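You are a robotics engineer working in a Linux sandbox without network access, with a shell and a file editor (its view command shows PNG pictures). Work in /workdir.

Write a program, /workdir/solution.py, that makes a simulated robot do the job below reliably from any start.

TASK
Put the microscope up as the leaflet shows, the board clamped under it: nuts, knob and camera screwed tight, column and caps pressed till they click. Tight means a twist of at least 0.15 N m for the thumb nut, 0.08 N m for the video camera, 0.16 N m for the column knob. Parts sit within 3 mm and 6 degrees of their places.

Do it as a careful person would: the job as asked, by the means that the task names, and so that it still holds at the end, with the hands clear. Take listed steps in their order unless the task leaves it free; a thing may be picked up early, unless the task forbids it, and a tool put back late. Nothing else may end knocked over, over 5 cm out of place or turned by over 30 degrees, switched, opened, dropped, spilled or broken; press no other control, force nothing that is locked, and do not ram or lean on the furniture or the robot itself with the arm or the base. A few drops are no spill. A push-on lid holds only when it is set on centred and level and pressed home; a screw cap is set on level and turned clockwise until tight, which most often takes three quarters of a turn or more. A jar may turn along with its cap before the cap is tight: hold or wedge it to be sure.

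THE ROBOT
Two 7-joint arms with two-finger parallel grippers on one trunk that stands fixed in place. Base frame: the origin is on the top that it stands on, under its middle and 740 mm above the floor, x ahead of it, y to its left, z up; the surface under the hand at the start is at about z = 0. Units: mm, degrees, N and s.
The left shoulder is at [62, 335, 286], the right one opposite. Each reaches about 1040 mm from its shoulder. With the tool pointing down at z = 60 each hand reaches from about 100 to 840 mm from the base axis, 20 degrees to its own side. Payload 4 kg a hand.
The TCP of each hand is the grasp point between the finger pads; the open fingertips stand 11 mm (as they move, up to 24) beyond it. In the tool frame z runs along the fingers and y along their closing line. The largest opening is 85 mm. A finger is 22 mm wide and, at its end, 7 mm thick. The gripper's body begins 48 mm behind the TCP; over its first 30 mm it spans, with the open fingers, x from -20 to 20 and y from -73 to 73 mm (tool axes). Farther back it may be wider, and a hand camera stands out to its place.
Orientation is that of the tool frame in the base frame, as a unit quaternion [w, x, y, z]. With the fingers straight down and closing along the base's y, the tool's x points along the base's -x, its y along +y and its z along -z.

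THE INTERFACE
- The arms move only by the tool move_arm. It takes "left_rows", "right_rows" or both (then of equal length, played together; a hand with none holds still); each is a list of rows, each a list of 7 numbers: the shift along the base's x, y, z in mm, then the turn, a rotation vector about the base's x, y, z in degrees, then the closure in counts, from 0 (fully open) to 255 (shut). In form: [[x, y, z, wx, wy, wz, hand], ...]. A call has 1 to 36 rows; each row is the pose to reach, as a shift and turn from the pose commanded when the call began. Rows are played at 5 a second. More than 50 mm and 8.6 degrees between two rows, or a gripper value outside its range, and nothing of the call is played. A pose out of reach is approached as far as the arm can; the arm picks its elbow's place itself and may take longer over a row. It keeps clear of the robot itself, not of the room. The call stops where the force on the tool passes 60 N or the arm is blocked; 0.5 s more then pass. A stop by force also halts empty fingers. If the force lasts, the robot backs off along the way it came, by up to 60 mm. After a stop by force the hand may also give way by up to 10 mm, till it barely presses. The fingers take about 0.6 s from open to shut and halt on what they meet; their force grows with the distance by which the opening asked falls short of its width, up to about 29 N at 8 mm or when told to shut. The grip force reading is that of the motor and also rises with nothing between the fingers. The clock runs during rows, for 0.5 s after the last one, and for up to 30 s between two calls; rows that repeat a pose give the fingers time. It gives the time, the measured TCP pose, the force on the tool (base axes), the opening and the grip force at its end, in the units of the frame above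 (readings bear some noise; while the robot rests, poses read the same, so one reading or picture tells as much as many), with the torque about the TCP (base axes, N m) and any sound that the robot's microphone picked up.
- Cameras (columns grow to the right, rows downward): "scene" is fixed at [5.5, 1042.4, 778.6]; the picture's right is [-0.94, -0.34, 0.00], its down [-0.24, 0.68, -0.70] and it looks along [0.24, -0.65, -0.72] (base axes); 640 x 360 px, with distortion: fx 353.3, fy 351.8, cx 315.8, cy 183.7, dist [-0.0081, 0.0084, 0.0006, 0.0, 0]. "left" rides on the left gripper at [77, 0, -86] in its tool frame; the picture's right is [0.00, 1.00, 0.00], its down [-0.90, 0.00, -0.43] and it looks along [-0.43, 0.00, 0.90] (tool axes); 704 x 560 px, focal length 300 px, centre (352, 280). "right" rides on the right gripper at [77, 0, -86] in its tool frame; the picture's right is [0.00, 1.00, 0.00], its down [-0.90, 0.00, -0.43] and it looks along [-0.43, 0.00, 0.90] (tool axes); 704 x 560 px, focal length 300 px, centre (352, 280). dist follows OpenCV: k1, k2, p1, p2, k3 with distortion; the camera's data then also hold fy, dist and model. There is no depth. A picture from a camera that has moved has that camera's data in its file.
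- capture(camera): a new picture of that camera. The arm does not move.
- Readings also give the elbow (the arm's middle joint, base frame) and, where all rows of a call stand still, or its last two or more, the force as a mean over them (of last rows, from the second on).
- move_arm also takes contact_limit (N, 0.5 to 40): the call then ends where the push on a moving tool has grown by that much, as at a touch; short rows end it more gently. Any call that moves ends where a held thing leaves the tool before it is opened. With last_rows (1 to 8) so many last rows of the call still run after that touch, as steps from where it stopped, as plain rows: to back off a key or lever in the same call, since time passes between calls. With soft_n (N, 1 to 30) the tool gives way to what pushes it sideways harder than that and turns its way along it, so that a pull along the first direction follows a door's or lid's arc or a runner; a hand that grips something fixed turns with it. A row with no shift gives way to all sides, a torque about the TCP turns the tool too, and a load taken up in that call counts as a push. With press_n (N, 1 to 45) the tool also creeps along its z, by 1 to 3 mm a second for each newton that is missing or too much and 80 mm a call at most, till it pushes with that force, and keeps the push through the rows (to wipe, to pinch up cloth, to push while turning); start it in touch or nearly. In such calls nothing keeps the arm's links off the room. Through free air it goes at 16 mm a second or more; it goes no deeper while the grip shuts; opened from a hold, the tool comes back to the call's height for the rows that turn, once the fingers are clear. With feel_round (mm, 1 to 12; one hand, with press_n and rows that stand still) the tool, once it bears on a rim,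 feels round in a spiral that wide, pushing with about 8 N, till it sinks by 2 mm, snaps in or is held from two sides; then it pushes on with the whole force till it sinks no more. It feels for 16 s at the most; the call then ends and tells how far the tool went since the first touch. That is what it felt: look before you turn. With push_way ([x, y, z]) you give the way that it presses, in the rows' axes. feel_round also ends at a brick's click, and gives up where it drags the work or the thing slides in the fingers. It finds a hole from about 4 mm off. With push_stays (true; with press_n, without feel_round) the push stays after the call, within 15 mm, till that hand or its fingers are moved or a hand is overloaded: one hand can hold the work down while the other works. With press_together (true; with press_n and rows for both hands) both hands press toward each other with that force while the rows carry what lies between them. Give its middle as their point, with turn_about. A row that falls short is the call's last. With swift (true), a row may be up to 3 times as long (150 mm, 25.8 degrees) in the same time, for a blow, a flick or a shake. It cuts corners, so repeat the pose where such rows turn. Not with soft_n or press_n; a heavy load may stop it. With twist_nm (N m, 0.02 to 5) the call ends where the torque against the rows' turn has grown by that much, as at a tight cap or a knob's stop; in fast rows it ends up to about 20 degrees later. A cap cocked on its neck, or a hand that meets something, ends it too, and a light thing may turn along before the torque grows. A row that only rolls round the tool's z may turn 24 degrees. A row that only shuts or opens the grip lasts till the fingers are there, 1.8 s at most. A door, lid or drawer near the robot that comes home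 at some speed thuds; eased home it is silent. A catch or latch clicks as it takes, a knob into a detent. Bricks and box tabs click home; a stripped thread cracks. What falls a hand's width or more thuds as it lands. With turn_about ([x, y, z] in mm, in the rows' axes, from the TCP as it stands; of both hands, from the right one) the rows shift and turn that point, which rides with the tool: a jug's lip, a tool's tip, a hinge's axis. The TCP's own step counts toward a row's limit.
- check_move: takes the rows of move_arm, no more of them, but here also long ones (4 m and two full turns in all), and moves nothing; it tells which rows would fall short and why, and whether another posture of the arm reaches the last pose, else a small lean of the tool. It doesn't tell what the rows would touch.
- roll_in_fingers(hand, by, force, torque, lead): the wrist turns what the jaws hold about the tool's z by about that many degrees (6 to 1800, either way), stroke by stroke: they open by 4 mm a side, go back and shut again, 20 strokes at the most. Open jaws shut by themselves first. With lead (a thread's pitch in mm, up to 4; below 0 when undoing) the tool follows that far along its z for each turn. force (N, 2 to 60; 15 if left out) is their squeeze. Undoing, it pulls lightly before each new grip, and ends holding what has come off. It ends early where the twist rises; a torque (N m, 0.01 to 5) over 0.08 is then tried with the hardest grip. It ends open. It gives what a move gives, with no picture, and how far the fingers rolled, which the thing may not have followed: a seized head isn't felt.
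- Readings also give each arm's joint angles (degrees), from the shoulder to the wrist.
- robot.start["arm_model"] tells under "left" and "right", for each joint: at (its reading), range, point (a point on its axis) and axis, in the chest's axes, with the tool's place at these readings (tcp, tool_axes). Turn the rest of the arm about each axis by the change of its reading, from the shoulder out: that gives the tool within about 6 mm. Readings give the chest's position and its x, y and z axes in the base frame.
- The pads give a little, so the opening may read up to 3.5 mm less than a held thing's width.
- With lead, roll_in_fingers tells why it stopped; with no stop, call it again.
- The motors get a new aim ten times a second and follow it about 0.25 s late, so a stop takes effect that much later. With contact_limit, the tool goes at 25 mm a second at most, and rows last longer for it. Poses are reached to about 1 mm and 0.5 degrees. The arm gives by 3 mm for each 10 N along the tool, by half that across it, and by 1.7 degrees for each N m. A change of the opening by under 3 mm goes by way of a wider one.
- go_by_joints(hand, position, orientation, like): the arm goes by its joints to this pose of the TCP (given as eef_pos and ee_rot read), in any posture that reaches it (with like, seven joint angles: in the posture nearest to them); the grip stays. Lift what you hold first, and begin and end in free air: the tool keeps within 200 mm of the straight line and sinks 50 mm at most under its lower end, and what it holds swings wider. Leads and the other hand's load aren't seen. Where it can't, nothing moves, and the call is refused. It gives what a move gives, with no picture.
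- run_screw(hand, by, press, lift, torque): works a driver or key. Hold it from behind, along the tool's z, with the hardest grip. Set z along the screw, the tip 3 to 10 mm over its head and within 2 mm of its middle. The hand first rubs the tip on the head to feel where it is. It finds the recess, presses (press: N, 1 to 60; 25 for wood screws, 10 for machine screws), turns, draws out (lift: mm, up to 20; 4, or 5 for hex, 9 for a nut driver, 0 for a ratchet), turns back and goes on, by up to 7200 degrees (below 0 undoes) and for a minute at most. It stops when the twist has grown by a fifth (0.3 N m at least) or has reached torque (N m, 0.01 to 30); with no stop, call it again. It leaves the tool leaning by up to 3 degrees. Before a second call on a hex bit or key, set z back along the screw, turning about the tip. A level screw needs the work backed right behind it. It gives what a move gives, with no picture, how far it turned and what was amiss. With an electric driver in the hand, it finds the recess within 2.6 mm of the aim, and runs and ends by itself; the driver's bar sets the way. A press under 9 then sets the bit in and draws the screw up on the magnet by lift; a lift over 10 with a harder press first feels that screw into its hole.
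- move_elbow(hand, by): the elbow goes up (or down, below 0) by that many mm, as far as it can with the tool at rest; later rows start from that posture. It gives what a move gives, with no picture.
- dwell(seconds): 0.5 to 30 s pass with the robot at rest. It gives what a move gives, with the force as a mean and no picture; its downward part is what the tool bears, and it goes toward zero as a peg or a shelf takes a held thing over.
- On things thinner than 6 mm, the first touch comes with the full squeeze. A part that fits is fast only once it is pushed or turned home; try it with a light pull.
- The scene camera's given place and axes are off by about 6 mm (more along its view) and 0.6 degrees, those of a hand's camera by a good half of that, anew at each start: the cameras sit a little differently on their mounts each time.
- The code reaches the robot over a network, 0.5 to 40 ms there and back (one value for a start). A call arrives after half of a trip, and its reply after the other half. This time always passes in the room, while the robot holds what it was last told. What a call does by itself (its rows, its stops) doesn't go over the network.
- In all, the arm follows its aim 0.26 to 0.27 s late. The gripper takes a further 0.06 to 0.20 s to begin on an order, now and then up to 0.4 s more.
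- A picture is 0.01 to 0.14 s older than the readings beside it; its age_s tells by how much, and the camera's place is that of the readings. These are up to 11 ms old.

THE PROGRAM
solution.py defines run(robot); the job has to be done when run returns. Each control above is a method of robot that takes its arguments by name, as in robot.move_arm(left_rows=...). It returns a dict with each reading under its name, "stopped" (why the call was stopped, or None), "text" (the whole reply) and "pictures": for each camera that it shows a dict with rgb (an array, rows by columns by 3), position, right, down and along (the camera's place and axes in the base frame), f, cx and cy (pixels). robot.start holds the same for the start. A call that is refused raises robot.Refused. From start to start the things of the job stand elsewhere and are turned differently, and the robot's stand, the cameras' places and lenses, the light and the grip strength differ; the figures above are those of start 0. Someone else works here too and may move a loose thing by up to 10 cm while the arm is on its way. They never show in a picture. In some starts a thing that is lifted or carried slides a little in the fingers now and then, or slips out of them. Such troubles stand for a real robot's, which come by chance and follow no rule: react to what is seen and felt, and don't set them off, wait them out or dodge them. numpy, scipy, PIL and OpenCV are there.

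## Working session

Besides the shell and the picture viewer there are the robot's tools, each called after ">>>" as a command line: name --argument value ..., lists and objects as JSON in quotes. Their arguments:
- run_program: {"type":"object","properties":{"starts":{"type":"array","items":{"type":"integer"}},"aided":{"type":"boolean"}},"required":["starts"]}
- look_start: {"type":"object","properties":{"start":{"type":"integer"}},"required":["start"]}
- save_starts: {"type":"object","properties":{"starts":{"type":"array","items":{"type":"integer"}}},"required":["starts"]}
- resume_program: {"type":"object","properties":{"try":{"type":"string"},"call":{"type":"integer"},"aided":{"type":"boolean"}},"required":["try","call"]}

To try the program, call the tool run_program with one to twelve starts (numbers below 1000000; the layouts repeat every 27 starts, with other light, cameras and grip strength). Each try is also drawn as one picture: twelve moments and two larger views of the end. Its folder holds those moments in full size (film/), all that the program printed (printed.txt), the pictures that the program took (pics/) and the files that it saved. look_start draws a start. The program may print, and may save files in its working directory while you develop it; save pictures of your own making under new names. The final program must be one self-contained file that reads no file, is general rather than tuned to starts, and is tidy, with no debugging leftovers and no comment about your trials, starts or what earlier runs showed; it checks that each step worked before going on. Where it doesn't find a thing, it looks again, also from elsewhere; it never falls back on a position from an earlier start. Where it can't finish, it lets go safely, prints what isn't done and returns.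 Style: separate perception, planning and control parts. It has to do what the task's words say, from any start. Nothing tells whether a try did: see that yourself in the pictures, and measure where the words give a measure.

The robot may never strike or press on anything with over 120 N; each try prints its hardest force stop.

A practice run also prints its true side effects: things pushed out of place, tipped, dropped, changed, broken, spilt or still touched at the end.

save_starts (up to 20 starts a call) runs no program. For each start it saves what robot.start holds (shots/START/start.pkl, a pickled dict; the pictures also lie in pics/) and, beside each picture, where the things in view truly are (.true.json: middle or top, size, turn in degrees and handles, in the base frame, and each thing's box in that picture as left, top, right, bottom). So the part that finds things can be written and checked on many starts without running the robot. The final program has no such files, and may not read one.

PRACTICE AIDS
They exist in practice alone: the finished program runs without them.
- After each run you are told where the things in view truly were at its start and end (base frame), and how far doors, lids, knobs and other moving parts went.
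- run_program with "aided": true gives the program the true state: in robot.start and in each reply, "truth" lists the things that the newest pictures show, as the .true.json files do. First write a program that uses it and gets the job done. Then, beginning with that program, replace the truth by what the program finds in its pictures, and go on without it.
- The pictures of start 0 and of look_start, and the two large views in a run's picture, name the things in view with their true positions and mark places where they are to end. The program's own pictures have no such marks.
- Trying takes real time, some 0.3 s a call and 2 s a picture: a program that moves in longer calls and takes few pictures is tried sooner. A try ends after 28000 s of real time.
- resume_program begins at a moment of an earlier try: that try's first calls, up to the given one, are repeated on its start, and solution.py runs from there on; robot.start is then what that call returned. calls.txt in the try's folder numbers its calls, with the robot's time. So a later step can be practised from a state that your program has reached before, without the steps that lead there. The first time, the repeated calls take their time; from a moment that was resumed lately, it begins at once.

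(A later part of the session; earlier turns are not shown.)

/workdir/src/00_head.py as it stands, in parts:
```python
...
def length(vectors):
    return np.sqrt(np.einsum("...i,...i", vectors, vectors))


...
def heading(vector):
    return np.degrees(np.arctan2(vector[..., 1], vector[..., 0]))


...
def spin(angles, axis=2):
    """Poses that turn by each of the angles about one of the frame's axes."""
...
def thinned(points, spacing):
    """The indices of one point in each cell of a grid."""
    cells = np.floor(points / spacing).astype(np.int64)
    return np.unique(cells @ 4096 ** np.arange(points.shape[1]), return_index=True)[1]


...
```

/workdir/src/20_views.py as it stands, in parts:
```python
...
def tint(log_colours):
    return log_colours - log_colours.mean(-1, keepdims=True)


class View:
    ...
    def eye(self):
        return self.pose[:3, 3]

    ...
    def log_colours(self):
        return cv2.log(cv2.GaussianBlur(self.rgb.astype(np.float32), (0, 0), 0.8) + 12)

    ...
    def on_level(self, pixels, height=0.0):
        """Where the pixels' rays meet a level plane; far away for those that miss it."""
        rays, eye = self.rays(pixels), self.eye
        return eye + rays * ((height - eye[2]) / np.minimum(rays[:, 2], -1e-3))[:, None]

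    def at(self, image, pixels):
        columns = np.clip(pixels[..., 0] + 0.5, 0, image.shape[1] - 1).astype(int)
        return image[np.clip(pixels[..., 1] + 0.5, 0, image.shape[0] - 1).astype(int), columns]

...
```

```bash
cd /workdir && cat src/15_arm.py src/20_views.py; cat dev/lib.py dev/wall0.py
```

```text
# ======================================================================================
# The robot's build
# ======================================================================================

HANDS = ("left", "right")
SIDE = {"left": 1.0, "right": -1.0}
OTHER = {"left": "right", "right": "left"}
SHOULDER = {hand: np.array([60.0, 330.0 * SIDE[hand], 285.9]) for hand in HANDS}
UPPER_ARM, FOREARM, WRIST_TO_TCP = 420.8, 314.4, 309.5
JOINT_LOW = np.array([-175.0, -126.0, -175.0, 2.0, -175.0, -117.0, -175.0])
JOINT_HIGH = np.array([175.0, 126.0, 175.0, 145.0, 175.0, 117.0, 175.0])
WIDE_OPEN = 85.2
PAD_WIDTH, PAD_LENGTH, PAD_THICKNESS = 22.0, 38.0, 7.5
DOWN = np.diag([-1.0, 1.0, -1.0, 1.0])


def fingertip(opening):
    """How far the fingertips stand beyond the TCP; they swing forward as they close."""
    return np.sqrt(57.15 ** 2 - (opening / 2 - 4.8) ** 2) - 32.6


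def chain(hand, joints):
    """The elbow, the wrist and the tool's pose for each row of joint angles."""
    q, side = np.asarray(joints, float).T, SIDE[hand]
    elbow = (shift(*SHOULDER[hand]) @ spin(-side * q[0]) @ spin(q[1], 1)
             @ shift(0, 11.6 * side, UPPER_ARM))
    wrist = elbow @ spin(side * q[2]) @ spin(q[3], 1) @ shift(0, -12.9 * side, FOREARM)
    tool = wrist @ spin(side * q[4]) @ spin(q[5], 1) @ spin(side * q[6] + 180)
    return elbow[..., :3, 3], wrist[..., :3, 3], tool @ shift(z=WRIST_TO_TCP)


def postures(hand, tools):
    """The two sets of joint angles, elbow up, that reach each tool pose; limits aren't heeded."""
    side = SIDE[hand]
    wrist = tools[..., :3, 3] - tools[..., :3, 2] * WRIST_TO_TCP - SHOULDER[hand]
    cosine = (length(wrist) ** 2 - UPPER_ARM ** 2 - FOREARM ** 2) / (2 * UPPER_ARM * FOREARM)
    bend = np.arccos(np.clip(cosine, -1.0, 1.0))
    lean = (np.arctan2(length(wrist[..., :2]), wrist[..., 2])
            - np.arctan2(FOREARM * np.sin(bend), UPPER_ARM + FOREARM * np.cos(bend)))
    swing, lean, bend = heading(wrist), np.degrees(lean), np.degrees(bend)
    rest = spin(-lean - bend, 1) @ spin(-swing) @ tools @ spin(180)
    answers = []
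    for flip in (1, -1):
        twist = heading(flip * rest[..., :2, 2])
        pitch = flip * np.degrees(np.arccos(np.clip(rest[..., 2, 2], -1.0, 1.0)))
        roll = heading(flip * rest[..., 2, :2] * (-1, 1))
        answers.append(np.stack([-side * swing, lean, 0 * lean, bend, side * twist, pitch,
                                 side * roll], -1))
    return np.stack(answers, -2)


def posture_near(hand, tools, joints):
    """Of the two postures for each tool pose, the one that is nearer to the given joints."""
    first, second = np.moveaxis(postures(hand, tools), -2, 0)
    nearer = np.abs(first - joints).sum(-1) <= np.abs(second - joints).sum(-1)
    return np.where(nearer[..., None], first, second)


def slack(joints):
    """How far each joint is from its nearer limit."""
    return np.minimum(joints - JOINT_LOW, JOINT_HIGH - joints)


def finger_link(start, end, width, thickness):
    """A bar between two points in the tool's y-z plane."""
    way = np.subtract(end, start)
    outline = rectangle(width, thickness)
    pose = shift(0, *start) @ spin(heading(way) - 90, 0)
    return Solid("dark", [(-thickness / 2, outline), (length(way) + thickness / 2, outline)], pose)


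@lru_cache(maxsize=128)
def gripper_solids(opening):
    tip, solids = fingertip(opening), [box("dark", 40, 56, -100, -51)]
    for side in (1, -1):
        inner, outer = (side * (opening / 2 + 8), tip - 44), (side * (opening / 2 + 26), tip - 51)
        solids += [box("dark", PAD_WIDTH, PAD_THICKNESS, tip - PAD_LENGTH, tip,
                       y=side * (opening + PAD_THICKNESS) / 2),
                   finger_link(outer, (side * (opening / 2 + 10), tip - 30), 15, 13),
                   finger_link((side * 12.7, -76.5), inner, 39, 13),
                   finger_link((side * 50, -84), outer, 27, 18)]
    return solids


def balls_in(solid):
    """Balls (a middle and a radius in each row) that fill a solid."""
    radius = solid.half.min()
    axes = [np.linspace(radius - half, half - radius, int(np.ceil(half / radius - 0.1)))
            for half in solid.half]
    middles = carry(solid.middle, lattice(*axes))
    return np.c_[middles, np.full(len(middles), radius + 1.0)]


@lru_cache(maxsize=128)
def hand_balls(opening):
    """The gripper, its camera and the wrist as balls in the tool frame."""
    body = [(0, 0, z, 48) for z in range(-150, -320, -32)] + [(0, 0, -116, 43), (0, 0, -310, 60)]
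    camera = [(82, 0, -97, 31), (52, 0, -118, 22), (55, 22, -165, 31), (55, -22, -165, 31)]
    return np.vstack([balls_in(solid) for solid in gripper_solids(opening)] + [body, camera])


def arm_balls(hand, joints):
    """The middles of balls along the upper arm and the forearm, for each row of joints."""
    elbow, wrist, _ = chain(hand, joints)
    upper = np.linspace(0.6 * SHOULDER[hand] + 0.4 * elbow, elbow, 5, axis=-2)
    return np.concatenate([upper, np.linspace(elbow, wrist, 7, axis=-2)[..., 1:-1, :]], -2)


ARM_RADIUS = 56.0


def whole_arm_balls(hand, joints, opening):
    """An arm from its shoulder to its fingertips as balls."""
    links = np.vstack([arm_balls(hand, joints),
                       between(SHOULDER[hand], chain(hand, joints)[0], 60)[:3]])
    balls = hand_balls(round(opening))
    return np.vstack([np.c_[links, np.full(len(links), ARM_RADIUS)],
                      np.c_[carry(chain(hand, joints)[2], balls[:, :3]), balls[:, 3]]])


# ======================================================================================
# Perception
# ======================================================================================

@dataclass(eq=False)
class Thing:
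    kind: Kind
    pose: np.ndarray

    @property
    def centre(self):
        return carry(self.pose, self.kind.centre)

    @property
    def points(self):
        return carry(self.pose, self.kind.skin[0])

    def hides(self, eye, points):
        back = inverse(self.pose)
        rays = (points - eye) @ back[:3, :3].T
        return np.any([solid.hides(carry(back, eye), rays) for solid in self.kind.solids], 0)


@dataclass(eq=False)
class Camera:
    """What has been learnt about one camera."""
    error: np.ndarray = field(default_factory=lambda: np.zeros(7))  # shift, turn, focus in %
    table_colour: np.ndarray = None
    calibrated: bool = False


def tint(log_colours):
    return log_colours - log_colours.mean(-1, keepdims=True)


class View:
    """A picture with its camera's place, its edges and the parts that the robot covers."""

    def __init__(self, picture, camera):
        self.camera, self.rgb = camera, np.ascontiguousarray(picture["rgb"], np.uint8)
        self.given = shift(*picture["position"])
        axes = np.array([picture["right"], picture["down"], picture["along"]]).T
        self.given[:3, :3] = Rotation.from_matrix(axes).as_matrix()
        self.given_focus = np.array([picture["f"], picture.get("fy", picture["f"])])
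        self.middle = np.array([picture["cx"], picture["cy"]]) - 0.5
        self.free = np.zeros(self.rgb.shape[:2], np.uint8)
        self.free[3:-3, 3:-3] = 1
        if "dist" in picture:
            lens = np.diag([*self.given_focus, 1.0])
            lens[:2, 2] = self.middle
            self.rgb, self.free = (cv2.undistort(image, lens, np.array(picture["dist"], float))
                                   for image in (self.rgb, self.free))
        self.edges, self.smooth = self.edge_maps()
        self.table, self.table_colour = np.zeros_like(self.smooth), camera.table_colour

    @property
    def pose(self):
        return moved(self.given, self.camera.error[:6])

    @property
    def eye(self):
        return self.pose[:3, 3]

    @property
    def focus(self):
        return self.given_focus * (1 + self.camera.error[6] / 100)

    def log_colours(self):
        return cv2.log(cv2.GaussianBlur(self.rgb.astype(np.float32), (0, 0), 0.8) + 12)

    def edge_maps(self):
        """Each pixel's edge (strength times cosine and sine of twice the normal's angle), and
        where the picture is smooth."""
        image = self.log_colours()
        across, down = (cv2.Sobel(image, -1, *order, scale=1 / 8) for order in ((1, 0), (0, 1)))
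        doubled = np.dstack([cv2.transform(product, np.full((1, 3), 1 / 3))
                             for product in (across * across - down * down, 2 * across * down)])
        doubled = cv2.GaussianBlur(doubled, (0, 0), 0.8)
        energy = cv2.magnitude(doubled[..., 0], doubled[..., 1]) + 1e-9
        strength = np.clip((np.sqrt(energy) - 0.012) / 0.03, 0, 1)
        return (doubled * (127 * strength / energy)[..., None]).astype(np.int8), strength < 0.1

    def project(self, points):
        local = carry(inverse(self.pose), points)
        pixels = local[..., :2] / np.maximum(local[..., 2:], 1.0) * self.focus + self.middle
        return np.clip(pixels, -9000, 9000)

    def rays(self, pixels):
        return np.c_[(pixels - self.middle) / self.focus, np.ones(len(pixels))] @ self.pose[:3, :3].T

    def on_level(self, pixels, height=0.0):
        """Where the pixels' rays meet a level plane; far away for those that miss it."""
        rays, eye = self.rays(pixels), self.eye
        return eye + rays * ((height - eye[2]) / np.minimum(rays[:, 2], -1e-3))[:, None]

    def at(self, image, pixels):
        columns = np.clip(pixels[..., 0] + 0.5, 0, image.shape[1] - 1).astype(int)
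        return image[np.clip(pixels[..., 1] + 0.5, 0, image.shape[0] - 1).astype(int), columns]

    def shows(self, points):
        return self.at(self.free, self.project(points)) > 0

    def cover(self, corners, border=1):
        """Leaves out the part of the picture that a convex body covers."""
        outline = cv2.convexHull(self.project(corners).round().astype(np.int32))
        cv2.fillConvexPoly(self.free, outline, 0)
        cv2.polylines(self.free, [outline], True, 0, border)

    def cover_balls(self, balls):
        pose = self.pose
        for *middle, radius in balls:
            way = middle - pose[:3, 3]
            if way @ pose[:3, 2] > radius:
                first = unit(np.cross(way, pose[:3, 0]))
                axes = np.array([first, unit(np.cross(way, first))])
                self.cover(middle + circle(2.1 * radius, 12) @ axes)

    def find_table(self):
        """Marks the smooth patches that have the table's tint.

        A camera learns that tint from the table just ahead of the robot's own stand."""
        patches = cv2.erode(self.smooth * self.free, np.ones((3, 3), np.uint8))
        count, labels = cv2.connectedComponents(patches, connectivity=4)
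        pixels = 3 * np.argwhere(labels[::3, ::3] > 0)[:, ::-1]
        colours, places = self.at(self.log_colours(), pixels), self.on_level(pixels)
        if self.camera.table_colour is None:
            ahead = colours[(np.abs(places[:, :2] - (230, 0)) < (170, 300)).all(1)]
            if len(ahead) < 100:
                return
            blueness = ahead[:, 2] - ahead[:, 0]
            self.camera.table_colour = np.median(ahead[blueness >= np.median(blueness)], 0)
        off = colours - self.camera.table_colour
        alike = (length(tint(off)) < 0.075) & (np.abs(off.mean(1)) < 0.8) & (length(places) < 1800)
        owners = self.at(labels, pixels)
        hits = np.bincount(owners, alike, count)
        is_table = (hits > 0.3 * np.bincount(owners, minlength=count)) & (hits > 12)
        self.table = is_table[labels]
        enough = is_table[owners].sum() > 500
        self.table_colour = (np.median(colours[is_table[owners]], 0) if enough
                             else self.camera.table_colour)

    def table_points(self):
        broad = cv2.morphologyEx(self.table.view(np.uint8), cv2.MORPH_OPEN, np.ones((7, 7)))
        points = self.on_level(3 * np.argwhere(broad[::3, ::3])[:, ::-1])
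        points = points[length(points - self.eye) < 2.2 * self.eye[2], :2]
        return points[thinned(points, 8.0)]


def find_wall(table_points):
    """The normal and the distance of the table's far edge, and the distance of its near one."""
    normals = spin(np.arange(-80, 80, 0.5))[:, :2, 0]
    near, far = np.percentile(table_points @ normals.T, (0.15, 99.85), axis=0)
    best = np.argmin(far - near)
    return np.append(normals[best], 0.0), far[best], near[best]
import glob,pickle,time,sys,os,json
for _f in sorted(glob.glob('/workdir/src/[0-9]*.py')): exec(compile(open(_f).read(),_f,'exec'))
np.set_printoptions(precision=2,suppress=True,linewidth=170)
def tile(ims,cols):
    H=max(i.shape[0] for i in ims);W=max(i.shape[1] for i in ims)
    ims=[np.pad(i,((0,H-i.shape[0]),(0,W-i.shape[1]),(0,0))) for i in ims]
    while len(ims)%cols: ims.append(ims[0]*0)
    return np.vstack([np.hstack(ims[i:i+cols]) for i in range(0,len(ims),cols)])
exec(open('/workdir/dev/lib.py').read())
ims=[]
for s in range(27):
    st=pickle.load(open(f'/workdir/shots/{s}/start.pkl','rb'));vs=[]
    for n,p in st['pictures'].items():
        v=View(p,Camera())
        for h in HANDS:
            b=whole_arm_balls(h,st[h+'_joint angles'],85)
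            v.cover_balls(b[:13] if h==n else b)
            if h==n:
                for so in gripper_solids(85): v.cover(carry(chain(h,st[h+'_joint angles'])[2],so.rings.reshape(-1,3)),20)
        for so in ROBOT_STAND.solids:
            c=so.rings.reshape(-1,3)
            if (carry(inverse(v.pose),c)[:,2]>5).all(): v.cover(c)
        v.find_table();vs.append(v)
        if n=='scene': sv=v;d=p.get('dist')
    P=np.concatenate([v.table_points() for v in vs]);n,far,near=find_wall(P);n2,far2,near2=n,far,near
    if s>19: print(s,'%.1f %.0f %.0f | %.1f %.0f %.0f'%(heading(n),far,near,heading(n2),far2,near2),[None if v.camera.table_colour is None else tuple(np.exp(v.camera.table_colour).astype(int).tolist()) for v in vs],None if d is None else d[0])
    im=sv.rgb[:,:,::-1].copy();im[sv.table,1]=200;im[sv.free==0]//=2
    for d in(far,near):
        for q in sv.project(n*d+np.cross(n,Z)*np.linspace(-1200,1200,150)[:,None]): cv2.circle(im,(int(q[0]),int(q[1])),2,(0,0,255),-1)
    ims.append(cv2.resize(im,None,fx=.55,fy=.55,interpolation=cv2.INTER_AREA))
cv2.imwrite('/workdir/view/a.png',tile(ims,5))
```

View /workdir/start0/pics/000_scene.png

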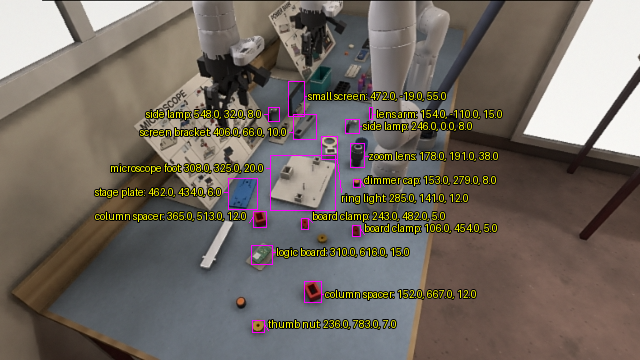

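```bash
cd /workdir && cat dev/xlib.py dev/plib.py; cat dev/measure.py | head -120; cat dims.txt | head -60; ls runs view
```

```text
import numpy as np, time, pickle
from scipy.spatial.transform import Rotation as Rot
def qR(q): return Rot.from_quat([q[1],q[2],q[3],q[0]]).as_matrix()
def Rq(R):
    q=Rot.from_matrix(R).as_quat(); return [float(q[3]),float(q[0]),float(q[1]),float(q[2])]
def rv(v): return Rot.from_rotvec(np.radians(v)).as_matrix()
DOWN=np.diag([-1.,1,-1])
class X:
    def __init__(s,robot):
        s.r=robot; s.last=robot.start
        s.p={h:np.array(s.last[h+'_eef_pos'],float) for h in('left','right')}
        s.R={h:qR(s.last[h+'_ee_rot']) for h in('left','right')}
        s.g={'left':0,'right':0}
    def sync(s,h):
        s.p[h]=np.array(s.last[h+'_eef_pos'],float); s.R[h]=qR(s.last[h+'_ee_rot'])
    def go(s,h,p=None,R=None,g=None,step=40,astep=8,hold=0,quiet=False,**kw):
        p=s.p[h] if p is None else np.array(p,float); R=s.R[h] if R is None else R
        if g is not None: s.g[h]=g
        d=p-s.p[h]; w=np.degrees(Rot.from_matrix(R@s.R[h].T).as_rotvec())
        n=int(max(1,np.ceil(np.linalg.norm(d)/step),np.ceil(np.linalg.norm(w)/astep)))
        rows=[[*map(float,d*k/n),*map(float,w*k/n),s.g[h]] for k in list(range(1,n+1))+[n]*hold]
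        t=time.time()
        r=s.r.move_arm(**{h+'_rows':rows},**kw); s.last=r
        s.p[h]=p; s.R[h]=R
        e=np.array(r[h+'_eef_pos'])-p
        ea=np.degrees(Rot.from_matrix(qR(r[h+'_ee_rot'])@R.T).as_rotvec())
        if not quiet: print(h,'n',n,'to',p.round(1),'err',e.round(2),ea.round(2),'F',r[h+'_force'],'T',r[h+'_torque'],'op',r[h+'_opening'],'q',r[h+'_joint angles'],'stop',r['stopped'],'pics',list(r.get('pictures',{})),'t',r['time_s'],'wall %.2f'%(time.time()-t))
        if r['stopped']: s.sync(h)
        return r
    def cap(s,c):
        t=time.time(); r=s.r.capture(camera=c); print('cap',c,'wall %.2f'%(time.time()-t)); return r
SIDE={'left':1.,'right':-1.}
def rz(a):
    a=np.radians(a);c,s=np.cos(a),np.sin(a);return np.array([[c,-s,0],[s,c,0],[0,0,1]])
def ry(a):
    a=np.radians(a);c,s=np.cos(a),np.sin(a);return np.array([[c,0,s],[0,1,0],[-s,0,c]])
def fk(h,q):
    s=SIDE[h];p=np.array([60,330*s,285.9]);R=rz(-s*q[0])@ry(q[1]);p=p+R@[0,11.6*s,420.8]
    R=R@rz(s*q[2])@ry(q[3]);p=p+R@[0,-12.9*s,314.4];R=R@rz(s*q[4])@ry(q[5])@rz(s*q[6]+180)
    return p+R[:,2]*309.5,R
def wrap(a): return (a+180)%360-180
def ik(h,p,R):
    s=SIDE[h];w=np.array(p)-R[:,2]*309.5-[60,330*s,285.9];D=np.linalg.norm(w)
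    c=(D*D-420.8**2-314.4**2)/(2*420.8*314.4)
    if abs(c)>1: return []
    q4=np.arccos(c);az=np.degrees(np.arctan2(w[1],w[0]))
    q2=np.arctan2(np.hypot(w[0],w[1]),w[2])-np.arctan2(314.4*np.sin(q4),420.8+314.4*c)
    q2,q4=np.degrees([q2,q4]);M=(rz(az)@ry(q2+q4)).T@R@rz(180);out=[]
    for f in(1,-1):
        q6=f*np.degrees(np.arccos(M[2,2]));q5=np.degrees(np.arctan2(f*M[1,2],f*M[0,2]));q7=np.degrees(np.arctan2(f*M[2,1],-f*M[2,0]))
        q=[-s*az,q2,0,q4,s*q5,q6,s*q7]
        if q4<144 and abs(q6)<116 and abs(q5)<172 and abs(q7)<172: out.append([float(v) for v in q])
    return out
def joints(x,h,p,R,q=None):
    if q is None:
        c=ik(h,p,R)
        if not c: print('no ik',p); return None
        q=min(c,key=lambda v:np.abs(np.array(v)-x.last[h+'_joint angles']).sum())
    t=time.time();t0=x.last['time_s'];q0=np.array(x.last[h+'_joint angles'])
    try: r=x.r.go_by_joints(hand=h,position=[float(v) for v in p],orientation=Rq(R),like=q)
    except x.r.Refused as e: print('refused',e); return None
    x.last=r;x.p[h]=np.array(p,float);x.R[h]=R
    print('J',h,np.round(p,0),'err',(np.array(r[h+'_eef_pos'])-p).round(2),'like',np.round(q,0),'q',r[h+'_joint angles'],'dqmax %.0f'%np.abs(q0-q).max(),'fkerr',(fk(h,r[h+'_joint angles'])[0]-r[h+'_eef_pos']).round(1),'dt %.1f wall %.1f'%(r['time_s']-t0,time.time()-t),r['stopped'])
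    return r
def extra(r):
    return [l for l in r['text'].split('\n') if not l.startswith(('time_s','left_','right_','chest'))]
SPH=np.array([[0,46,0,16],[0,-46,0,16],[0,58,-38,20],[0,-58,-38,20],[0,45,-70,28],[0,-45,-70,28],[0,0,-100,45],[0,0,-150,48],[0,0,-200,48],[0,0,-250,50],[0,0,-310,60],[82,0,-97,32],[55,22,-165,32],[55,-22,-165,32]],float)
def clear(p,R,obs):
    c=p+SPH[:,:3]@R.T;r=SPH[:,3];m=(c[:,2]-r).min()
    for x,y,rad,h in obs:
        a=np.hypot(c[:,0]-x,c[:,1]-y)-rad;b=c[:,2]-h
        m=min(m,(np.hypot(np.maximum(a,0),np.maximum(b,0))-r).min())
    m=min(m,((523-c[:,0])*.87+c[:,2]*.5-r).min())
    return m
def view_pose(t,d,el,az,roll=0):
    R=rz(az)@ry(-(90-el))@DOWN@rz(roll)
    v=R@np.array([-.12,0,1]);v/=np.linalg.norm(v)
    return np.array(t)-v*d-R@np.array([77,0,-86.]),R
def shoot(x,h,name,t,d,obs,views):
    for el,az,*ro in views:
        for dd in (d,d+25,d+50):
            p,R=view_pose(t,dd,el,az,*ro);up=np.array([p[0],p[1],max(p[2],190)])
            c=[q for q in ik(h,up,R) if any(np.abs(np.array(q)-k).max()<45 for k in ik(h,p,R))]
            if clear(p,R,obs)>8 and c: break
        else: continue
        q=min(c,key=lambda v:np.abs(np.array(v)-x.last[h+'_joint angles']).sum())
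        if joints(x,h,up,R,q) is None: continue
        x.go(h,p,hold=1,quiet=True);r=x.r.capture(camera=h)
        pic=dict(r['pictures'][h]);pic.update(name=name,hand=h,tcp=x.last[h+'_eef_pos'],quat=x.last[h+'_ee_rot'],el=el,az=az)
        x.n=getattr(x,'n',0)+1
        pickle.dump(pic,open(f'v_{name}_{x.n:03d}.pkl','wb'))
        x.go(h,up,quiet=True)
import sys
def T(x,y,z=0,yaw=0):
    M=np.eye(4);M[:3,:3]=rz(yaw);M[:3,3]=x,y,z;return M
def TR(R,p=(0,0,0)):
    M=np.eye(4);M[:3,:3]=R;M[:3,3]=p;return M
FOOT=T(217,94,0,90)
def G(o): return int(np.clip((85.2-o)*3,0,255))
def tip(o): return 11+np.sqrt(57.15**2-(o/2-4.8)**2)-43.4
def say(x,h,tag):
    r=x.last;print(tag,'p',r[h+'_eef_pos'],'F',r[h+'_force'],'T',r[h+'_torque'],'op',r[h+'_opening'],'gf',r[h+'_grip_force'],'q7',r[h+'_joint angles'][6],'t',r['time_s'],'|',str(r['stopped'])[:70],[e[:300] for e in extra(r) if not e.startswith(('truth','stopped','left joints','right joints'))],[k for k in r if not k.startswith(('left','right','chest','time_s','text','stopped','pictures','truth'))])
def truth(x,h,*names):
    r=x.r.capture(camera=h)
    for t in r.get('truth',[]):
        if any(n in t['name'] for n in names): print('   true',{k:v for k,v in t.items() if k not in('box','size')})
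def goT(x,h,M,dz=0,**kw): return x.go(h,M[:3,3]+[0,0,dz],M[:3,:3],quiet=True,**kw)
def fine(x,h,M,dz=0):
    goT(x,h,M,dz,hold=1)
    for i in range(3):
        e=M[:3,3]+[0,0,dz]-x.last[h+'_eef_pos']
        if np.abs(e).max()<.25: break
        x.go(h,x.p[h]+e,quiet=True)
def down(x,h,d,**kw): return x.go(h,x.p[h]-[0,0,d],quiet=True,**kw)
def over(x,h,M,z=230):
    if x.p[h][2]<z-5: x.go(h,[*x.p[h][:2],z],quiet=True)
    p=np.array([*M[:2,3],z]);c=[q for q in ik(h,p,M[:3,:3]) if any(np.abs(np.array(q)-k).max()<60 for k in ik(h,M[:3,3],M[:3,:3]))]
    q=min(c,key=lambda v:np.abs(np.array(v)-x.last[h+'_joint angles']).sum())
    r=x.r.go_by_joints(hand=h,position=[float(v) for v in p],orientation=Rq(M[:3,:3]),like=q);x.last=r;x.p[h]=p;x.R[h]=M[:3,:3]
    if r['stopped']: say(x,h,'JSTOP')
def grip(x,h,g): return x.go(h,g=g,hold=1,quiet=True)
def pick(x,h,M,o,z=230):
    over(x,h,M,z);goT(x,h,M,30,g=G(o));fine(x,h,M,4);goT(x,h,M);grip(x,h,255);say(x,h,'picked');goT(x,h,M,40,step=15,hold=2);say(x,h,'lifted')
def choose(h,A,Bs,gs):
    best=None
    for B in Bs:
        for g in gs:
            qs=[ik(h,(M@g)[:3,3],(M@g)[:3,:3]) for M in(A,B)]
            if all(qs):
                c=max(min(max(abs(k[6]),abs(k[4])) for k in q) for q in qs)
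                if best is None or c<best[0]: best=(c,A@g,B@g)
    return best[1:]
def tops(x,y,z,yaws): return [TR(rz(a)@DOWN,(x,y,z)) for a in yaws]
def press(x,h,n,rows=8,**kw):
    x.last=x.r.move_arm(**{h+'_rows':[[0,0,0,0,0,0,x.g[h]]]*rows},press_n=n,**kw);x.sync(h);say(x,h,f'press{n}')
def start(robot):
    sys.stdout=open('log.txt','w',buffering=1);x=X(robot)
    for h in x.g: x.g[h]=255 if robot.start[h+'_grip_force']>15 else G(robot.start[h+'_opening'])
    return x
def rx(a): return rv([a,0,0])
def put(x,h,A,B,o,up,name,z=300,extra=8):
    pick(x,h,A,o,z);over(x,h,B,z);fine(x,h,B,up);truth(x,h,name)
    down(x,h,up+extra,step=4.5,contact_limit=6);say(x,h,name+' down');print('want',B[:3,3])
    if x.p[h][2]>B[2,3]+8:
        press(x,h,8,feel_round=4,push_way=[0,0,-1]);down(x,h,max(2,x.p[h][2]-B[2,3]+extra),step=4.5,contact_limit=6);say(x,h,name+' down')
def leave(x,h,o,*names):
    grip(x,h,G(o));goT(x,h,TR(x.R[h],x.p[h]-60*x.R[h][:,2]));truth(x,h,*names)
def yawof(R): return np.degrees(np.arctan2(R[1,0],R[0,0]))
def stroke(x,h,a,step=23.9,d=(0,0,0),**kw):
    n=int(np.ceil(abs(a)/step));x.last=x.r.move_arm(**{h+'_rows':[[*[float(v)*k/n for v in d],0,0,a*k/n,x.g[h]] for k in range(1,n+1)]},**kw)
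    x.sync(h);return yawof(x.R[h])
def screw(x,h,p,o,ps,tw,name,y0=170,n=14):
    tot=0;tw=list(tw);slow=23.9
    for k in range(n):
        grip(x,h,G(o));x.sync(h);x.go(h,p,quiet=True);a=(y0-yawof(x.R[h])+10)%360-10
        if a>150: stroke(x,h,a,25,swift=True);say(x,h,'back')
        y=yawof(x.R[h]);grip(x,h,255);press(x,h,ps,4)
        y1=stroke(x,h,-260 if slow>20 else -100,slow,press_n=ps,twist_nm=tw[0]);tot+=(y-y1+5)%360-5;say(x,h,'stroke tw %.2f tot %.0f'%(tw[0],tot))
        if x.last['stopped']:
            slow=4;tw.pop(0);x.last=x.r.dwell(seconds=1);say(x,h,'dwell');truth(x,h,name)
            if not tw: break
    grip(x,h,G(o));x.sync(h);x.go(h,np.array(p)+[0,0,60],quiet=True);truth(x,h,name)
import sys;exec(open('/workdir/src/00_head.py').read())
from crops import *
np.set_printoptions(precision=2,suppress=True,linewidth=170)
class P(dict):
    def __getattr__(s,k): return s[k]
def sock(p,w,d,iw,id_,lo,hi,x,y,c): return box('',w,d,lo,hi,x,y,holes=[tapered('',[(lo,iw,id_),(hi-3,iw,id_),(hi,iw+c,id_+c)],x,y)])
def sleeve(w,d,h,iw,id_,c=3): return box('',w,d,0,h,corner=c,holes=[box('',iw,id_,0,h)])
def at(x,y,yaw,z=0): return shift(x,y,z)@turn(Z*yaw)
M={}
M['foot']=(at(217,94,90),dict(w=200,d=150,h=12,c=10,sx=42,sy=-15,sd=6,sh=40,px=72,py=-57,pd=6,ph=19,lx=85,ly=-15,lw=22,ld=22,lh=28,li=12.6,lc=3,cy=55,cw=35,cd=27,ch=36,ci=25,cj=17,cc=3),
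 lambda p:[box('',p.w,p.d,0,p.h,corner=p.c),sock(p,p.cw,p.cd,p.ci,p.cj,p.h,p.ch,0,p.cy,p.cc)]+[q for s in(1,-1) for q in(disc('',p.sd,p.h,p.sh,s*p.sx,p.sy),disc('',p.pd,p.h,p.ph,s*p.px,p.py),sock(p,p.lw,p.ld,p.li,p.li,p.h,p.lh,s*p.lx,p.ly,p.lc))])
M['stage']=(at(220,302,11),dict(w=116,d=54,h=8,hx=42,hd=7.5,rx=42,rl=26,ry=10,rw=2.5,rh=11),
 lambda p:[box('',p.w,p.d,0,p.h,holes=[disc('',p.hd,0,p.h,s*p.hx) for s in(1,-1)])]+[box('',p.rl,p.rw,p.h,p.rh,s*p.rx,t*p.ry) for s in(1,-1) for t in(1,-1)])
M['board']=(at(265,413,-60),dict(w=52,d=28,lo=12,hi=16,sw=16,sd=16,sx=-11,sy=3,sh=17,bw=70,bd=50,bh=3,bx=0.,by=0.),
 lambda p:[box('',p.w,p.d,p.lo,p.hi,corner=1.5),box('',p.sw,p.sd,p.hi,p.sh,p.sx,p.sy),box('',p.bw,p.bd,0,p.bh,p.bx,p.by,corner=5)])
M['clamp']=(at(357,351,46)@shift(3.5),dict(a=13,b=13,d=16,h=10,hd=7.5,n=20,nd=8,nl=4,nh=10),
 lambda p:[box('',p.a+p.b,p.d,0,p.h,(p.a-p.b)/2,holes=[disc('',p.hd,0,p.h)]),box('',p.n-p.b,p.nd,p.nl,p.nh,-(p.n+p.b)/2)])
M['column']=(at(440,414.5,-12,8)@turn(X*90)@shift(0,0,-78),dict(w=24,L=150,t=3,tw=20,s=159,sd=6,a=24,b=28,ew=36,ed=14),
 lambda p:[tapered('',[(0,p.w-3,13),(2,p.w,16),(p.L-p.t,p.w,16),(p.L,p.tw,p.tw-8)]),disc('',p.sd,p.L,p.s),box('',p.ew,p.ed,p.a,p.b)])
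M['spacer']=(at(319,299,175),dict(w=36,d=28,h=24,iw=25,id=17,c=3),lambda p:[sleeve(p.w,p.d,p.h,p.iw,p.id,p.c)])
M['ring']=(at(250,-111,-84)@shift(0,42.5),dict(w=36,d=28,h=24,iw=25,id=17,y=-70,D=58,I=38,rh=10,aw=18,ah=10),
 lambda p:[sleeve(p.w,p.d,p.h,p.iw,p.id),disc('',p.D,0,p.rh,0,p.y,holes=[disc('',p.I,0,p.rh,0,p.y)]),box('',p.aw,30,0,p.ah,0,-28.5)])
M['arm']=(at(111,-80,-94)@shift(0,39.5),dict(w=36,d=28,h=30,iw=25,id=17,y=-70,D=46,I=31,rh=14,aw=18,ah=14),M['ring'][2])
M['bracket']=(at(372,-64,-87)@shift(-49),dict(a=18,b=116,d=28,h=20,iw=25,id=17,x=89,sw=41,sd=11),
 lambda p:[box('',p.a+p.b,p.d,0,p.h,(p.b-p.a)/2,corner=3,holes=[box('',p.iw,p.id,0,p.h),box('',p.sw,p.sd,0,p.h,p.x)])])
M['screen']=(at(458,-220,-95),dict(w=128,d=14,lo=21,hi=103),lambda p:[box('',p.w,p.d,p.lo,p.hi)])
M['zoom']=(at(358,-274,0),dict(a=30,ah=26,b=40,bh=71,c=24,ch=76,g=18),lambda p:[disc('',p.a,0,p.ah),disc('',p.b,p.ah,p.bh),disc('',p.c,p.bh,p.ch),disc('',p.g,p.ch-.5,p.ch)])
M['nut']=(at(337,67,0),dict(a=14,ah=3,b=24.5,bh=13,h=6.6),lambda p:[disc('',p.a,0,p.ah),disc('',p.b,p.ah,p.bh,holes=[disc('',p.h,p.ah,p.bh)])])
M['cap']=(at(386,36,0),dict(a=21.5,ah=16,b=16,bh=16.3),lambda p:[disc('',p.a,0,p.ah),disc('',p.b,p.bh-1,p.bh)])
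M['knob']=(at(216,-189,0),dict(a=19,ah=11,b=31.5,bh=23),lambda p:[disc('',p.a,0,p.ah),disc('',p.b,p.ah,p.bh)])
M['camera']=(at(140,-272,0),dict(a=38,ah=5,b=40,bh=40,c=28),lambda p:[disc('',p.a,0,p.ah),disc('',p.b,p.ah,p.bh),disc('',p.c,p.bh-1,p.bh+.1)])
def rod(a,b,d):
    v=np.subtract(b,a);return lathe('',[(0,d),(np.hypot(*v),d)],shift(a[0],0,a[1])@turn(Y*np.degrees(np.arctan2(v[0],v[1]))))
M['lamp']=(at(403,183,-125,8)@turn(X*88)@shift(14.5,0,-37),dict(w=12,d=12,L=38,k=58,ex=-7,ez=69,hx=-11,hz=70,ha=-125,hl=20,hd=18,hc=6,nd=5),
 lambda p:[tapered('',[(0,p.w-2,p.d-2),(1.5,p.w,p.d),(p.L,p.w,p.d)]),rod((0,p.L),(0,p.k),p.nd),rod((0,p.k),(p.ex,p.ez),p.nd),lathe('',[(0,9),(p.hc,p.hd),(p.hl,p.hd)],shift(p.hx,0,p.hz)@turn(Y*p.ha))])
VN=dict(nut='nutcap',cap='nutcap')
def cam(v):
    C=np.eye(4);C[:3,:3]=np.array([v['right'],v['down'],v['along']]).T;C[:3,3]=v['position'];return C
def proj(C,f,Xw):
    c=carry(inverse(C),Xw);u=c[:,:2]/c[:,2:];return u*(1+f[3]/100*(u*u).sum(1)[:,None])*(300.2+f[0]+np.array([0,f[4]]))+[351.5+f[1],279.5+f[2]]
import os;FREE=eval(os.environ.get('FREE','[6]'));PV=int(os.environ.get('PV',0))
def solve(names,extra={},fixed=()):
    x={('E',i):0. for i in range(14)};ob=[]
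    for n in names:
        for i in range(6): x[n,i]=0.
        for k,v in M[n][1].items(): x[n,k]=float(v)
        ob+=[(n,v) for v in load(VN.get(n,n))+(load(extra[n]) if n in extra else [])]
    VI={}
    for n,v in ob:
        v['id']=VI.setdefault((v['name'],v['el'],v['az']),len(VI))
        for i in range(3): x['V',100+3*v['id']+i]=0.
    x0=dict(x)
    def pose(x,n):
        T0=M[n][0];return shift(*[x[n,i] for i in range(3)])@turned_about(T0[:3,3],[x[n,i] for i in(3,4,5)])@T0
    def sol(x,n): return M[n][2](P({k:x[n,k] for k in M[n][1]}))
    def camx(x,v): return shift(*[x['V',100+3*v['id']+i]+x['E',11+i] for i in range(3)])@moved(cam(v),[x['E',i] for i in range(6)])
    for it,(R,dims) in enumerate([(14,0),(10,0),(7,0),(5,0),(6,1),(5,1),(4,1),(3,1),(3,1),(2,1),(2,1),(2,1)]):
        meas=[];S={n:sol(x,n) for n in names}
        for n,v in ob:
            e=np.concatenate([s.edges for s in S[n]]);cnt=np.maximum(1,(length(e[:,1]-e[:,0])/1.5).astype(int));idx=np.repeat(np.arange(len(e)),cnt);t=np.concatenate([(np.arange(c)+.5)/c for c in cnt])[:,None]
            pt=e[idx,0]*(1-t)+e[idx,1]*t;Tp=pose(x,n);C=camx(x,v);eye=carry(inverse(Tp),C[:3,3]);ray=pt-eye
            fa,fb=(ray*e[idx,2]).sum(1)<0,(ray*e[idx,3]).sum(1)<0;ok=(fa^fb)|(fa&fb&((e[idx,2]*e[idx,3]).sum(1)<.8))
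            for s in S[n]: ok&=~s.hides(eye,ray)
            f=[x['E',i] for i in range(6,11)];u=proj(C,f,carry(Tp,pt));d=unit(proj(C,f,carry(Tp,pt+.01*(e[idx,1]-e[idx,0])))-u);nn=d[:,::-1]*[1,-1]
            ok&=(u[:,0]>5)&(u[:,0]<699)&(u[:,1]>5)&(u[:,1]<325)&(carry(inverse(C)@Tp,pt)[:,2]>20)
            if ok.sum()<5: continue
            idx,t,u,nn,d=idx[ok],t[ok],u[ok],nn[ok],d[ok];o=np.arange(-R-1,R+1.1,.5);im=np.sqrt(v['rgb'].astype(np.float32))
            pr=sum(cv2.remap(im,(u[:,None]+o[None,:,None]*nn[:,None]+k*d[:,None]).astype(np.float32),None,cv2.INTER_LINEAR) for k in(-1,0,1))/3
            g=length(pr[:,2:]-pr[:,:-2]);g=cv2.GaussianBlur(g,(5,1),1);o=o[1:-1];pk=np.zeros_like(g);pk[:,1:-1]=(g[:,1:-1]>=g[:,2:])&(g[:,1:-1]>g[:,:-2])
            k=np.clip((pk*g*np.exp(-(o/R)**2*1.5)).argmax(1),1,len(o)-2);a=np.arange(len(k));l,m,r=g[a,k-1],g[a,k],g[a,k+1]
            off=o[k]+.25*(l-r)/np.minimum(l-2*m+r,-1e-6);w=pk[a,k]*np.clip(m/.6,0,1)**2
            meas.append((n,v,idx,t,u+np.clip(off,-R,R)[:,None]*nn,nn,w,u))
        def res(x):
            E={n:np.concatenate([s.edges for s in sol(x,n)]) for n in names}
            return np.concatenate([((proj(camx(x,v),[x['E',i] for i in range(6,11)],carry(pose(x,n),E[n][idx,0]*(1-t)+E[n][idx,1]*t))-q)*nn).sum(1) for n,v,idx,t,q,nn,w,u in meas])
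        keys=[k for k in x if (k[0]=='V' and PV and it>6) or (k[0]=='E' and (k[1]<6 or (it>2 and k[1] in FREE))) or (k[0]!='E' and (k[1] in(0,1,5) or (k[0]=='lamp' and k[1] in(2,3,4) and dims) or (dims and isinstance(k[1],str) and k not in fixed)))]
        r=res(x);J=np.array([(res({**x,k:x[k]+.01})-r)/.01 for k in keys]).T;w0=np.concatenate([m[6] for m in meas]);dx=np.zeros(len(keys))
        pri=np.array([5. if k[0]=='V' else 3. if k[0]=='E' and k[1] in(3,4,5) else .3 for k in keys]);cur=np.array([x[k]-x0[k] for k in keys])
        for j in range(6):
            w=w0/(1+((r+J@dx)/(R/4))**2)**(2 if j else 0);dx=-np.linalg.solve(J.T@(J*w[:,None])+np.diag(pri),J.T@(w*r)+pri*cur)
        for k,dv in zip(keys,dx): x[k]+=dv
    print('E',np.array([x['E',i] for i in list(range(6))+FREE]),'med res %.2f'%np.median(np.abs(r[w0>.3])))
    if PV:
        d=np.array([[x['V',100+3*j+i] for i in range(3)] for j in VI.values()]);print('  per view sd',d.std(0))
        if PV>1: print([(k[1:],tuple(d[j].round(1).tolist())) for k,j in VI.items()])
    ims=[]
    for n in names:
        print(' ',n,np.array([x[n,i] for i in range(6)]),' '.join(f'{k}={x[n,k]:.1f}' for k in M[n][1]))
        ms=[m for m in meas if m[0]==n and m[1]['name']==VN.get(n,n)]
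        for m in (ms[0],ms[-2]):
            tt,rr=T[VN.get(n,n)]
            if n in VN: tt,rr=M[n][0][:3,3]+[0,0,7],20
            im,H=aim(m[1],tt,rr,320)
            for q in cv2.perspectiveTransform((m[7])[None],H)[0]: cv2.circle(im,(int(round(q[0])),int(round(q[1]))),0,(0,255,0),-1)
            ims.append(im)
    return ims
if __name__=='__main__':
    ims=[]
    for a in sys.argv[1:]: ims+=solve(a.split(','),dict(arm='ring',camera='knob',stage='board'))
    cv2.imwrite('/workdir/view/a.png',tile(ims,6))
E [-1.98  0.51  3.44 -0.05  0.07  0.16 -1.1  -0.43] med res 0.16
  per view sd [0.2  0.11 0.21]
  foot [-0.34 -1.17  0.    0.    0.    0.06] w=201.2 d=150.6 h=11.7 c=9.6 sx=42.4 sy=-15.0 sd=5.8 sh=37.4 px=73.0 py=-57.4 pd=5.2 ph=20.0 lx=84.9 ly=-15.0 lw=20.9 ld=20.6 lh=28.5 li=13.1 lc=2.6 cy=55.7 cw=36.8 cd=28.8 ch=36.5 ci=24.7 cj=16.6 cc=3.8
E [ 1.22  0.08  1.48  0.03  0.05  0.27 -0.55 -0.34] med res 0.14
  per view sd [0.11 0.11 0.16]
  stage [ 0.54  1.12  0.    0.    0.   -0.2 ] w=116.0 d=53.8 h=7.4 hx=42.0 hd=7.2 rx=42.2 rl=27.6 ry=10.0 rw=2.5 rh=9.8
  board [0.07 1.03 0.   0.   0.   0.49] w=51.9 d=27.9 lo=11.9 hi=15.7 sw=15.9 sd=17.6 sx=-11.0 sy=3.2 sh=16.8 bw=70.0 bd=50.0 bh=3.5 bx=0.0 by=0.0
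E [ 0.64 -0.35 -2.21  0.12  0.06 -0.31 -0.58 -0.33] med res 0.20
  per view sd [0.16 0.15 0.25]
  clamp [-1.13  0.44  0.    0.    0.    0.22] a=13.1 b=12.8 d=15.9 h=9.4 hd=7.3 n=19.8 nd=7.8 nl=4.2 nh=9.4
  column [-0.73 -0.22  0.    0.    0.    0.34] w=24.2 L=151.0 t=3.7 tw=19.6 s=159.3 sd=7.7 a=22.5 b=28.1 ew=35.9 ed=15.7
E [-0.75  0.09  0.84  0.08 -0.32  0.1  -0.53 -0.7 ] med res 0.27
  per view sd [0.11 0.16 0.26]
  spacer [-0.38 -1.    0.    0.    0.   -0.23] w=35.5 d=27.6 h=23.3 iw=24.1 id=16.2 c=3.0
  lamp [ 0.49  0.41 -0.49  4.87 -5.52  0.15] w=11.3 d=11.8 L=37.4 k=58.0 ex=-6.6 ez=68.4 hx=-11.3 hz=68.5 ha=-120.2 hl=19.9 hd=17.9 hc=4.7 nd=4.8
E [ 3.03 -0.13 -6.67 -0.07  0.14 -0.1  -0.64  0.68] med res 0.16
  per view sd [0.12 0.08 0.11]
  ring [-0.9  -0.77  0.    0.    0.   -0.05] w=35.9 d=27.9 h=23.4 iw=24.5 id=16.4 y=-69.8 D=57.6 I=37.5 rh=9.5 aw=17.8 ah=9.1
  arm [-0.9  -0.49  0.    0.    0.   -0.15] w=35.7 d=27.9 h=29.3 iw=24.4 id=16.2 y=-69.8 D=45.4 I=30.5 rh=13.4 aw=17.6 ah=13.2
E [ 1.42 -0.57  1.44  0.07  0.02  0.11 -1.04  0.49] med res 0.15
  per view sd [0.13 0.12 0.25]
  bracket [-0.16 -0.69  0.    0.    0.   -0.35] a=18.1 b=117.3 d=28.2 h=19.8 iw=24.9 id=16.7 x=89.0 sw=41.3 sd=10.9
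  screen [ 0.23 -1.47  0.    0.    0.   -0.32] w=127.0 d=13.6 lo=23.3 hi=101.6
E [ 1.24 -2.86 -3.41 -0.04 -0.19 -0.3  -2.02 -0.14] med res 0.35
  per view sd [0.17 0.15 0.13]
  zoom [ 0.92  0.24  0.    0.    0.   -0.07] a=29.8 ah=29.6 b=40.0 bh=69.8 c=23.7 ch=74.8 g=17.5
  nut [ 1.2   1.    0.    0.    0.   -2.78] a=13.8 ah=2.8 b=24.2 bh=11.7 h=6.0
  cap [ 1.81  0.26  0.    0.    0.   -0.66] a=21.6 ah=13.8 b=16.5 bh=15.3
E [-2.71 -2.94 -1.96 -0.14 -0.19 -0.14  0.21 -0.4 ] med res 0.32
  per view sd [0.13 0.13 0.11]
  knob [-0.43  0.32  0.    0.    0.   -0.45] a=19.5 ah=10.6 b=31.7 bh=22.6
  camera [1.16 0.64 0.   0.   0.   0.34] a=37.8 ah=5.0 b=38.5 bh=39.5 c=27.8
runs:
002_start1
004_start0
005_start10
005_start2
005_start6
005_start8
006_start2
007_start115
007_start142
007_start169
007_start196
007_start34
007_start61
007_start7
007_start88
008_start7
009_start7
010_start7
011_start7
012_start7
013_start7
014_start7

view:
a.png
b.png
ov0.png
ov1.png
ov2.png
```

```bash
cd /workdir && python - <<'EOF'
import re
s=open('src/20_views.py').read()
a=s.index('    def find_table(self):')
s=s[:a]+'''    def patches(self):
        """The picture's smooth patches as labels, and some of their pixels with their colours."""
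        smooth = cv2.erode(self.smooth * self.free, np.ones((3, 3), np.uint8))
        labels = cv2.connectedComponents(smooth, connectivity=4)[1]
        unclipped = self.rgb[::3, ::3].min(-1) < 225
        pixels = 3 * np.argwhere((labels[::3, ::3] > 0) & unclipped)[:, ::-1]
        return labels, pixels, self.at(self.log_colours(), pixels)

    def find_table(self):
        """Marks the smooth patches that have the table's tint."""
        labels, pixels, colours = self.patches()
        off, owners = colours - self.camera.table_colour, self.at(labels, pixels)
        alike = ((length(tint(off)) < 0.075) & (np.abs(off.mean(1)) < 0.8)
                 & (length(self.on_level(pixels)) < 1800))
        hits, sizes = (np.bincount(owners, weights, labels.max() + 1) for weights in (alike, None))
        is_table = (hits > 0.3 * sizes) & (hits > 12)
        self.table, self.table_colour = is_table[labels], self.camera.table_colour
        if is_table[owners].sum() > 500:
            self.table_colour = np.median(colours[is_table[owners]], 0)

    def table_points(self):
        broad = cv2.morphologyEx(self.table.view(np.uint8), cv2.MORPH_OPEN, np.ones((7, 7)))
        points = self.on_level(3 * np.argwhere(broad[::3, ::3])[:, ::-1])
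        points = points[length(points - self.eye) < 2.2 * self.eye[2], :2]
        return points[thinned(points, 8.0)]


def table_colour_in(views):
    """The commonest smooth colour just ahead of the robot's own stand."""
    colours, weights = [], []
    for view in views:
        _, pixels, seen = view.patches()
        places = view.on_level(pixels)[:, :2]
        kept = thinned(places, 25.0)
        colours.append(seen[kept])
        weights.append(np.exp(-length((places[kept] - (200, 0)) / (220, 500)) ** 2))
    weights = np.concatenate(weights)
    kept = np.argsort(-weights)[:1000]
    colours, weights = np.concatenate(colours)[kept], weights[kept]
    alike = length(tint(colours[:, None] - colours)) < 0.04
    return np.median(colours[alike[np.argmax(alike @ weights)]], 0)


def find_wall(table_points):
    """The normal and the distance of the table's far edge, and the distance of its near one."""
    normals = spin(np.arange(-80, 80, 0.5))[:, :2, 0]
    near, far = np.percentile(table_points @ normals.T, (0.15, 99.85), axis=0)
    best = np.argmin(far - near)
    return np.append(normals[best], 0.0), far[best], near[best]
'''
open('src/20_views.py','w').write(s)
s=open('dev/wall0.py').read()
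s=s.replace("v.find_table();vs","v.camera.table_colour=table_colour_in([v]);v.find_table();vs").replace("if s>19: print","print")
s=s.replace("'%.1f %.0f %.0f | %.1f %.0f %.0f'%(heading(n),far,near,heading(n2),far2,near2)","'%.1f %.0f %.0f'%(heading(n),far,near)").replace(",None if d is None else d[0])",",np.round(st['left_eef_pos']),np.round(st['right_eef_pos']))")
open('dev/wall0.py','w').write(s)
EOF
python dev/wall0.py
```

```text
0 1.0 693 -68 [(118, 125, 133), (150, 158, 170), (127, 134, 143)] [405. 479. 336.] [372.  57. 280.]
1 0.0 681 -75 [(137, 147, 150), (130, 143, 145), (177, 185, 186)] [ 62. 676. 322.] [376.  12. 276.]
2 0.5 689 -79 [(141, 145, 146), (179, 179, 174), (143, 150, 154)] [376. -10. 242.] [ 456. -582.  267.]
3 44.5 529 -221 [(112, 126, 133), (118, 131, 135), (97, 103, 106)] [541.  47. 314.] [ 354. -294.  339.]
4 55.5 1117 -141 [(106, 114, 119), (116, 121, 122), (98, 108, 114)] [437. 488. 295.] [370.  67. 328.]
5 -0.5 676 -76 [(146, 154, 160), (123, 128, 132), (120, 130, 135)] [436. 325. 255.] [376.   2. 323.]
6 0.5 695 -71 [(112, 124, 131), (108, 112, 115), (95, 100, 105)] [542. -33. 294.] [ 438. -394.  282.]
7 0.0 675 -68 [(143, 152, 162), (136, 142, 146), (156, 162, 168)] [422. 343. 271.] [371. -60. 345.]
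8 0.0 692 -77 [(121, 133, 136), (133, 142, 142), (136, 149, 154)] [453.  78. 315.] [ 466. -357.  308.]
9 44.0 541 -220 [(122, 132, 139), (135, 143, 148), (149, 161, 171)] [543.  23. 327.] [ 508. -522.  300.]
10 0.5 689 -69 [(139, 147, 154), (114, 126, 134), (112, 123, 132)] [541.  56. 300.] [ 431. -454.  343.]
11 -2.0 689 -85 [(96, 103, 105), (101, 105, 104), (119, 126, 127)] [544.  -4. 329.] [ 480. -558.  317.]
12 -0.5 694 -65 [(141, 148, 148), (159, 161, 153), (130, 145, 150)] [463. 285. 272.] [ 444. -118.  282.]
13 0.5 631 -123 [(130, 137, 142), (132, 134, 133), (130, 137, 138)] [368.  76. 336.] [ 454. -299.  244.]
14 1.0 698 -78 [(134, 144, 147), (140, 161, 172), (145, 159, 164)] [446. 311. 270.] [454. -70. 254.]
15 0.5 692 -61 [(156, 160, 160), (113, 118, 122), (152, 147, 142)] [436. 510. 316.] [376.   0. 285.]
16 -1.0 656 -111 [(133, 150, 158), (121, 129, 131), (161, 171, 178)] [374. -40. 272.] [ 509. -476.  271.]
17 1.0 683 -76 [(124, 134, 139), (158, 163, 162), (140, 149, 148)] [372. -58. 342.] [ 454. -600.  286.]
18 -0.5 687 -74 [(100, 102, 104), (128, 136, 138), (105, 110, 112)] [448. 467. 281.] [370.  70. 349.]
19 40.5 582 -155 [(118, 130, 143), (112, 121, 133), (102, 110, 121)] [542.  42. 283.] [ 524. -451.  247.]
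20 1.0 708 -54 [(107, 118, 126), (127, 140, 150), (149, 159, 168)] [503. 490. 324.] [376. -12. 329.]
21 44.0 546 -212 [(126, 136, 144), (138, 144, 151), (152, 163, 172)] [541. -49. 314.] [ 483. -577.  264.]
22 3.0 684 -122 [(142, 152, 161), (143, 154, 165), (144, 155, 165)] [376. -15. 259.] [ 435. -417.  307.]
23 -1.0 635 -135 [(142, 160, 171), (144, 159, 168), (113, 127, 134)] [477. 510. 264.] [372.  53. 269.]
24 0.0 694 -76 [(102, 119, 136), (140, 124, 119), (113, 127, 143)] [460. 596. 252.] [375.  30. 253.]
25 0.0 689 -67 [(119, 128, 135), (112, 118, 121), (102, 109, 114)] [543.  -3. 328.] [ 449. -638.  294.]
26 0.0 680 -76 [(135, 137, 141), (120, 124, 131), (109, 113, 115)] [429. 581. 258.] [375.  28. 274.]
```

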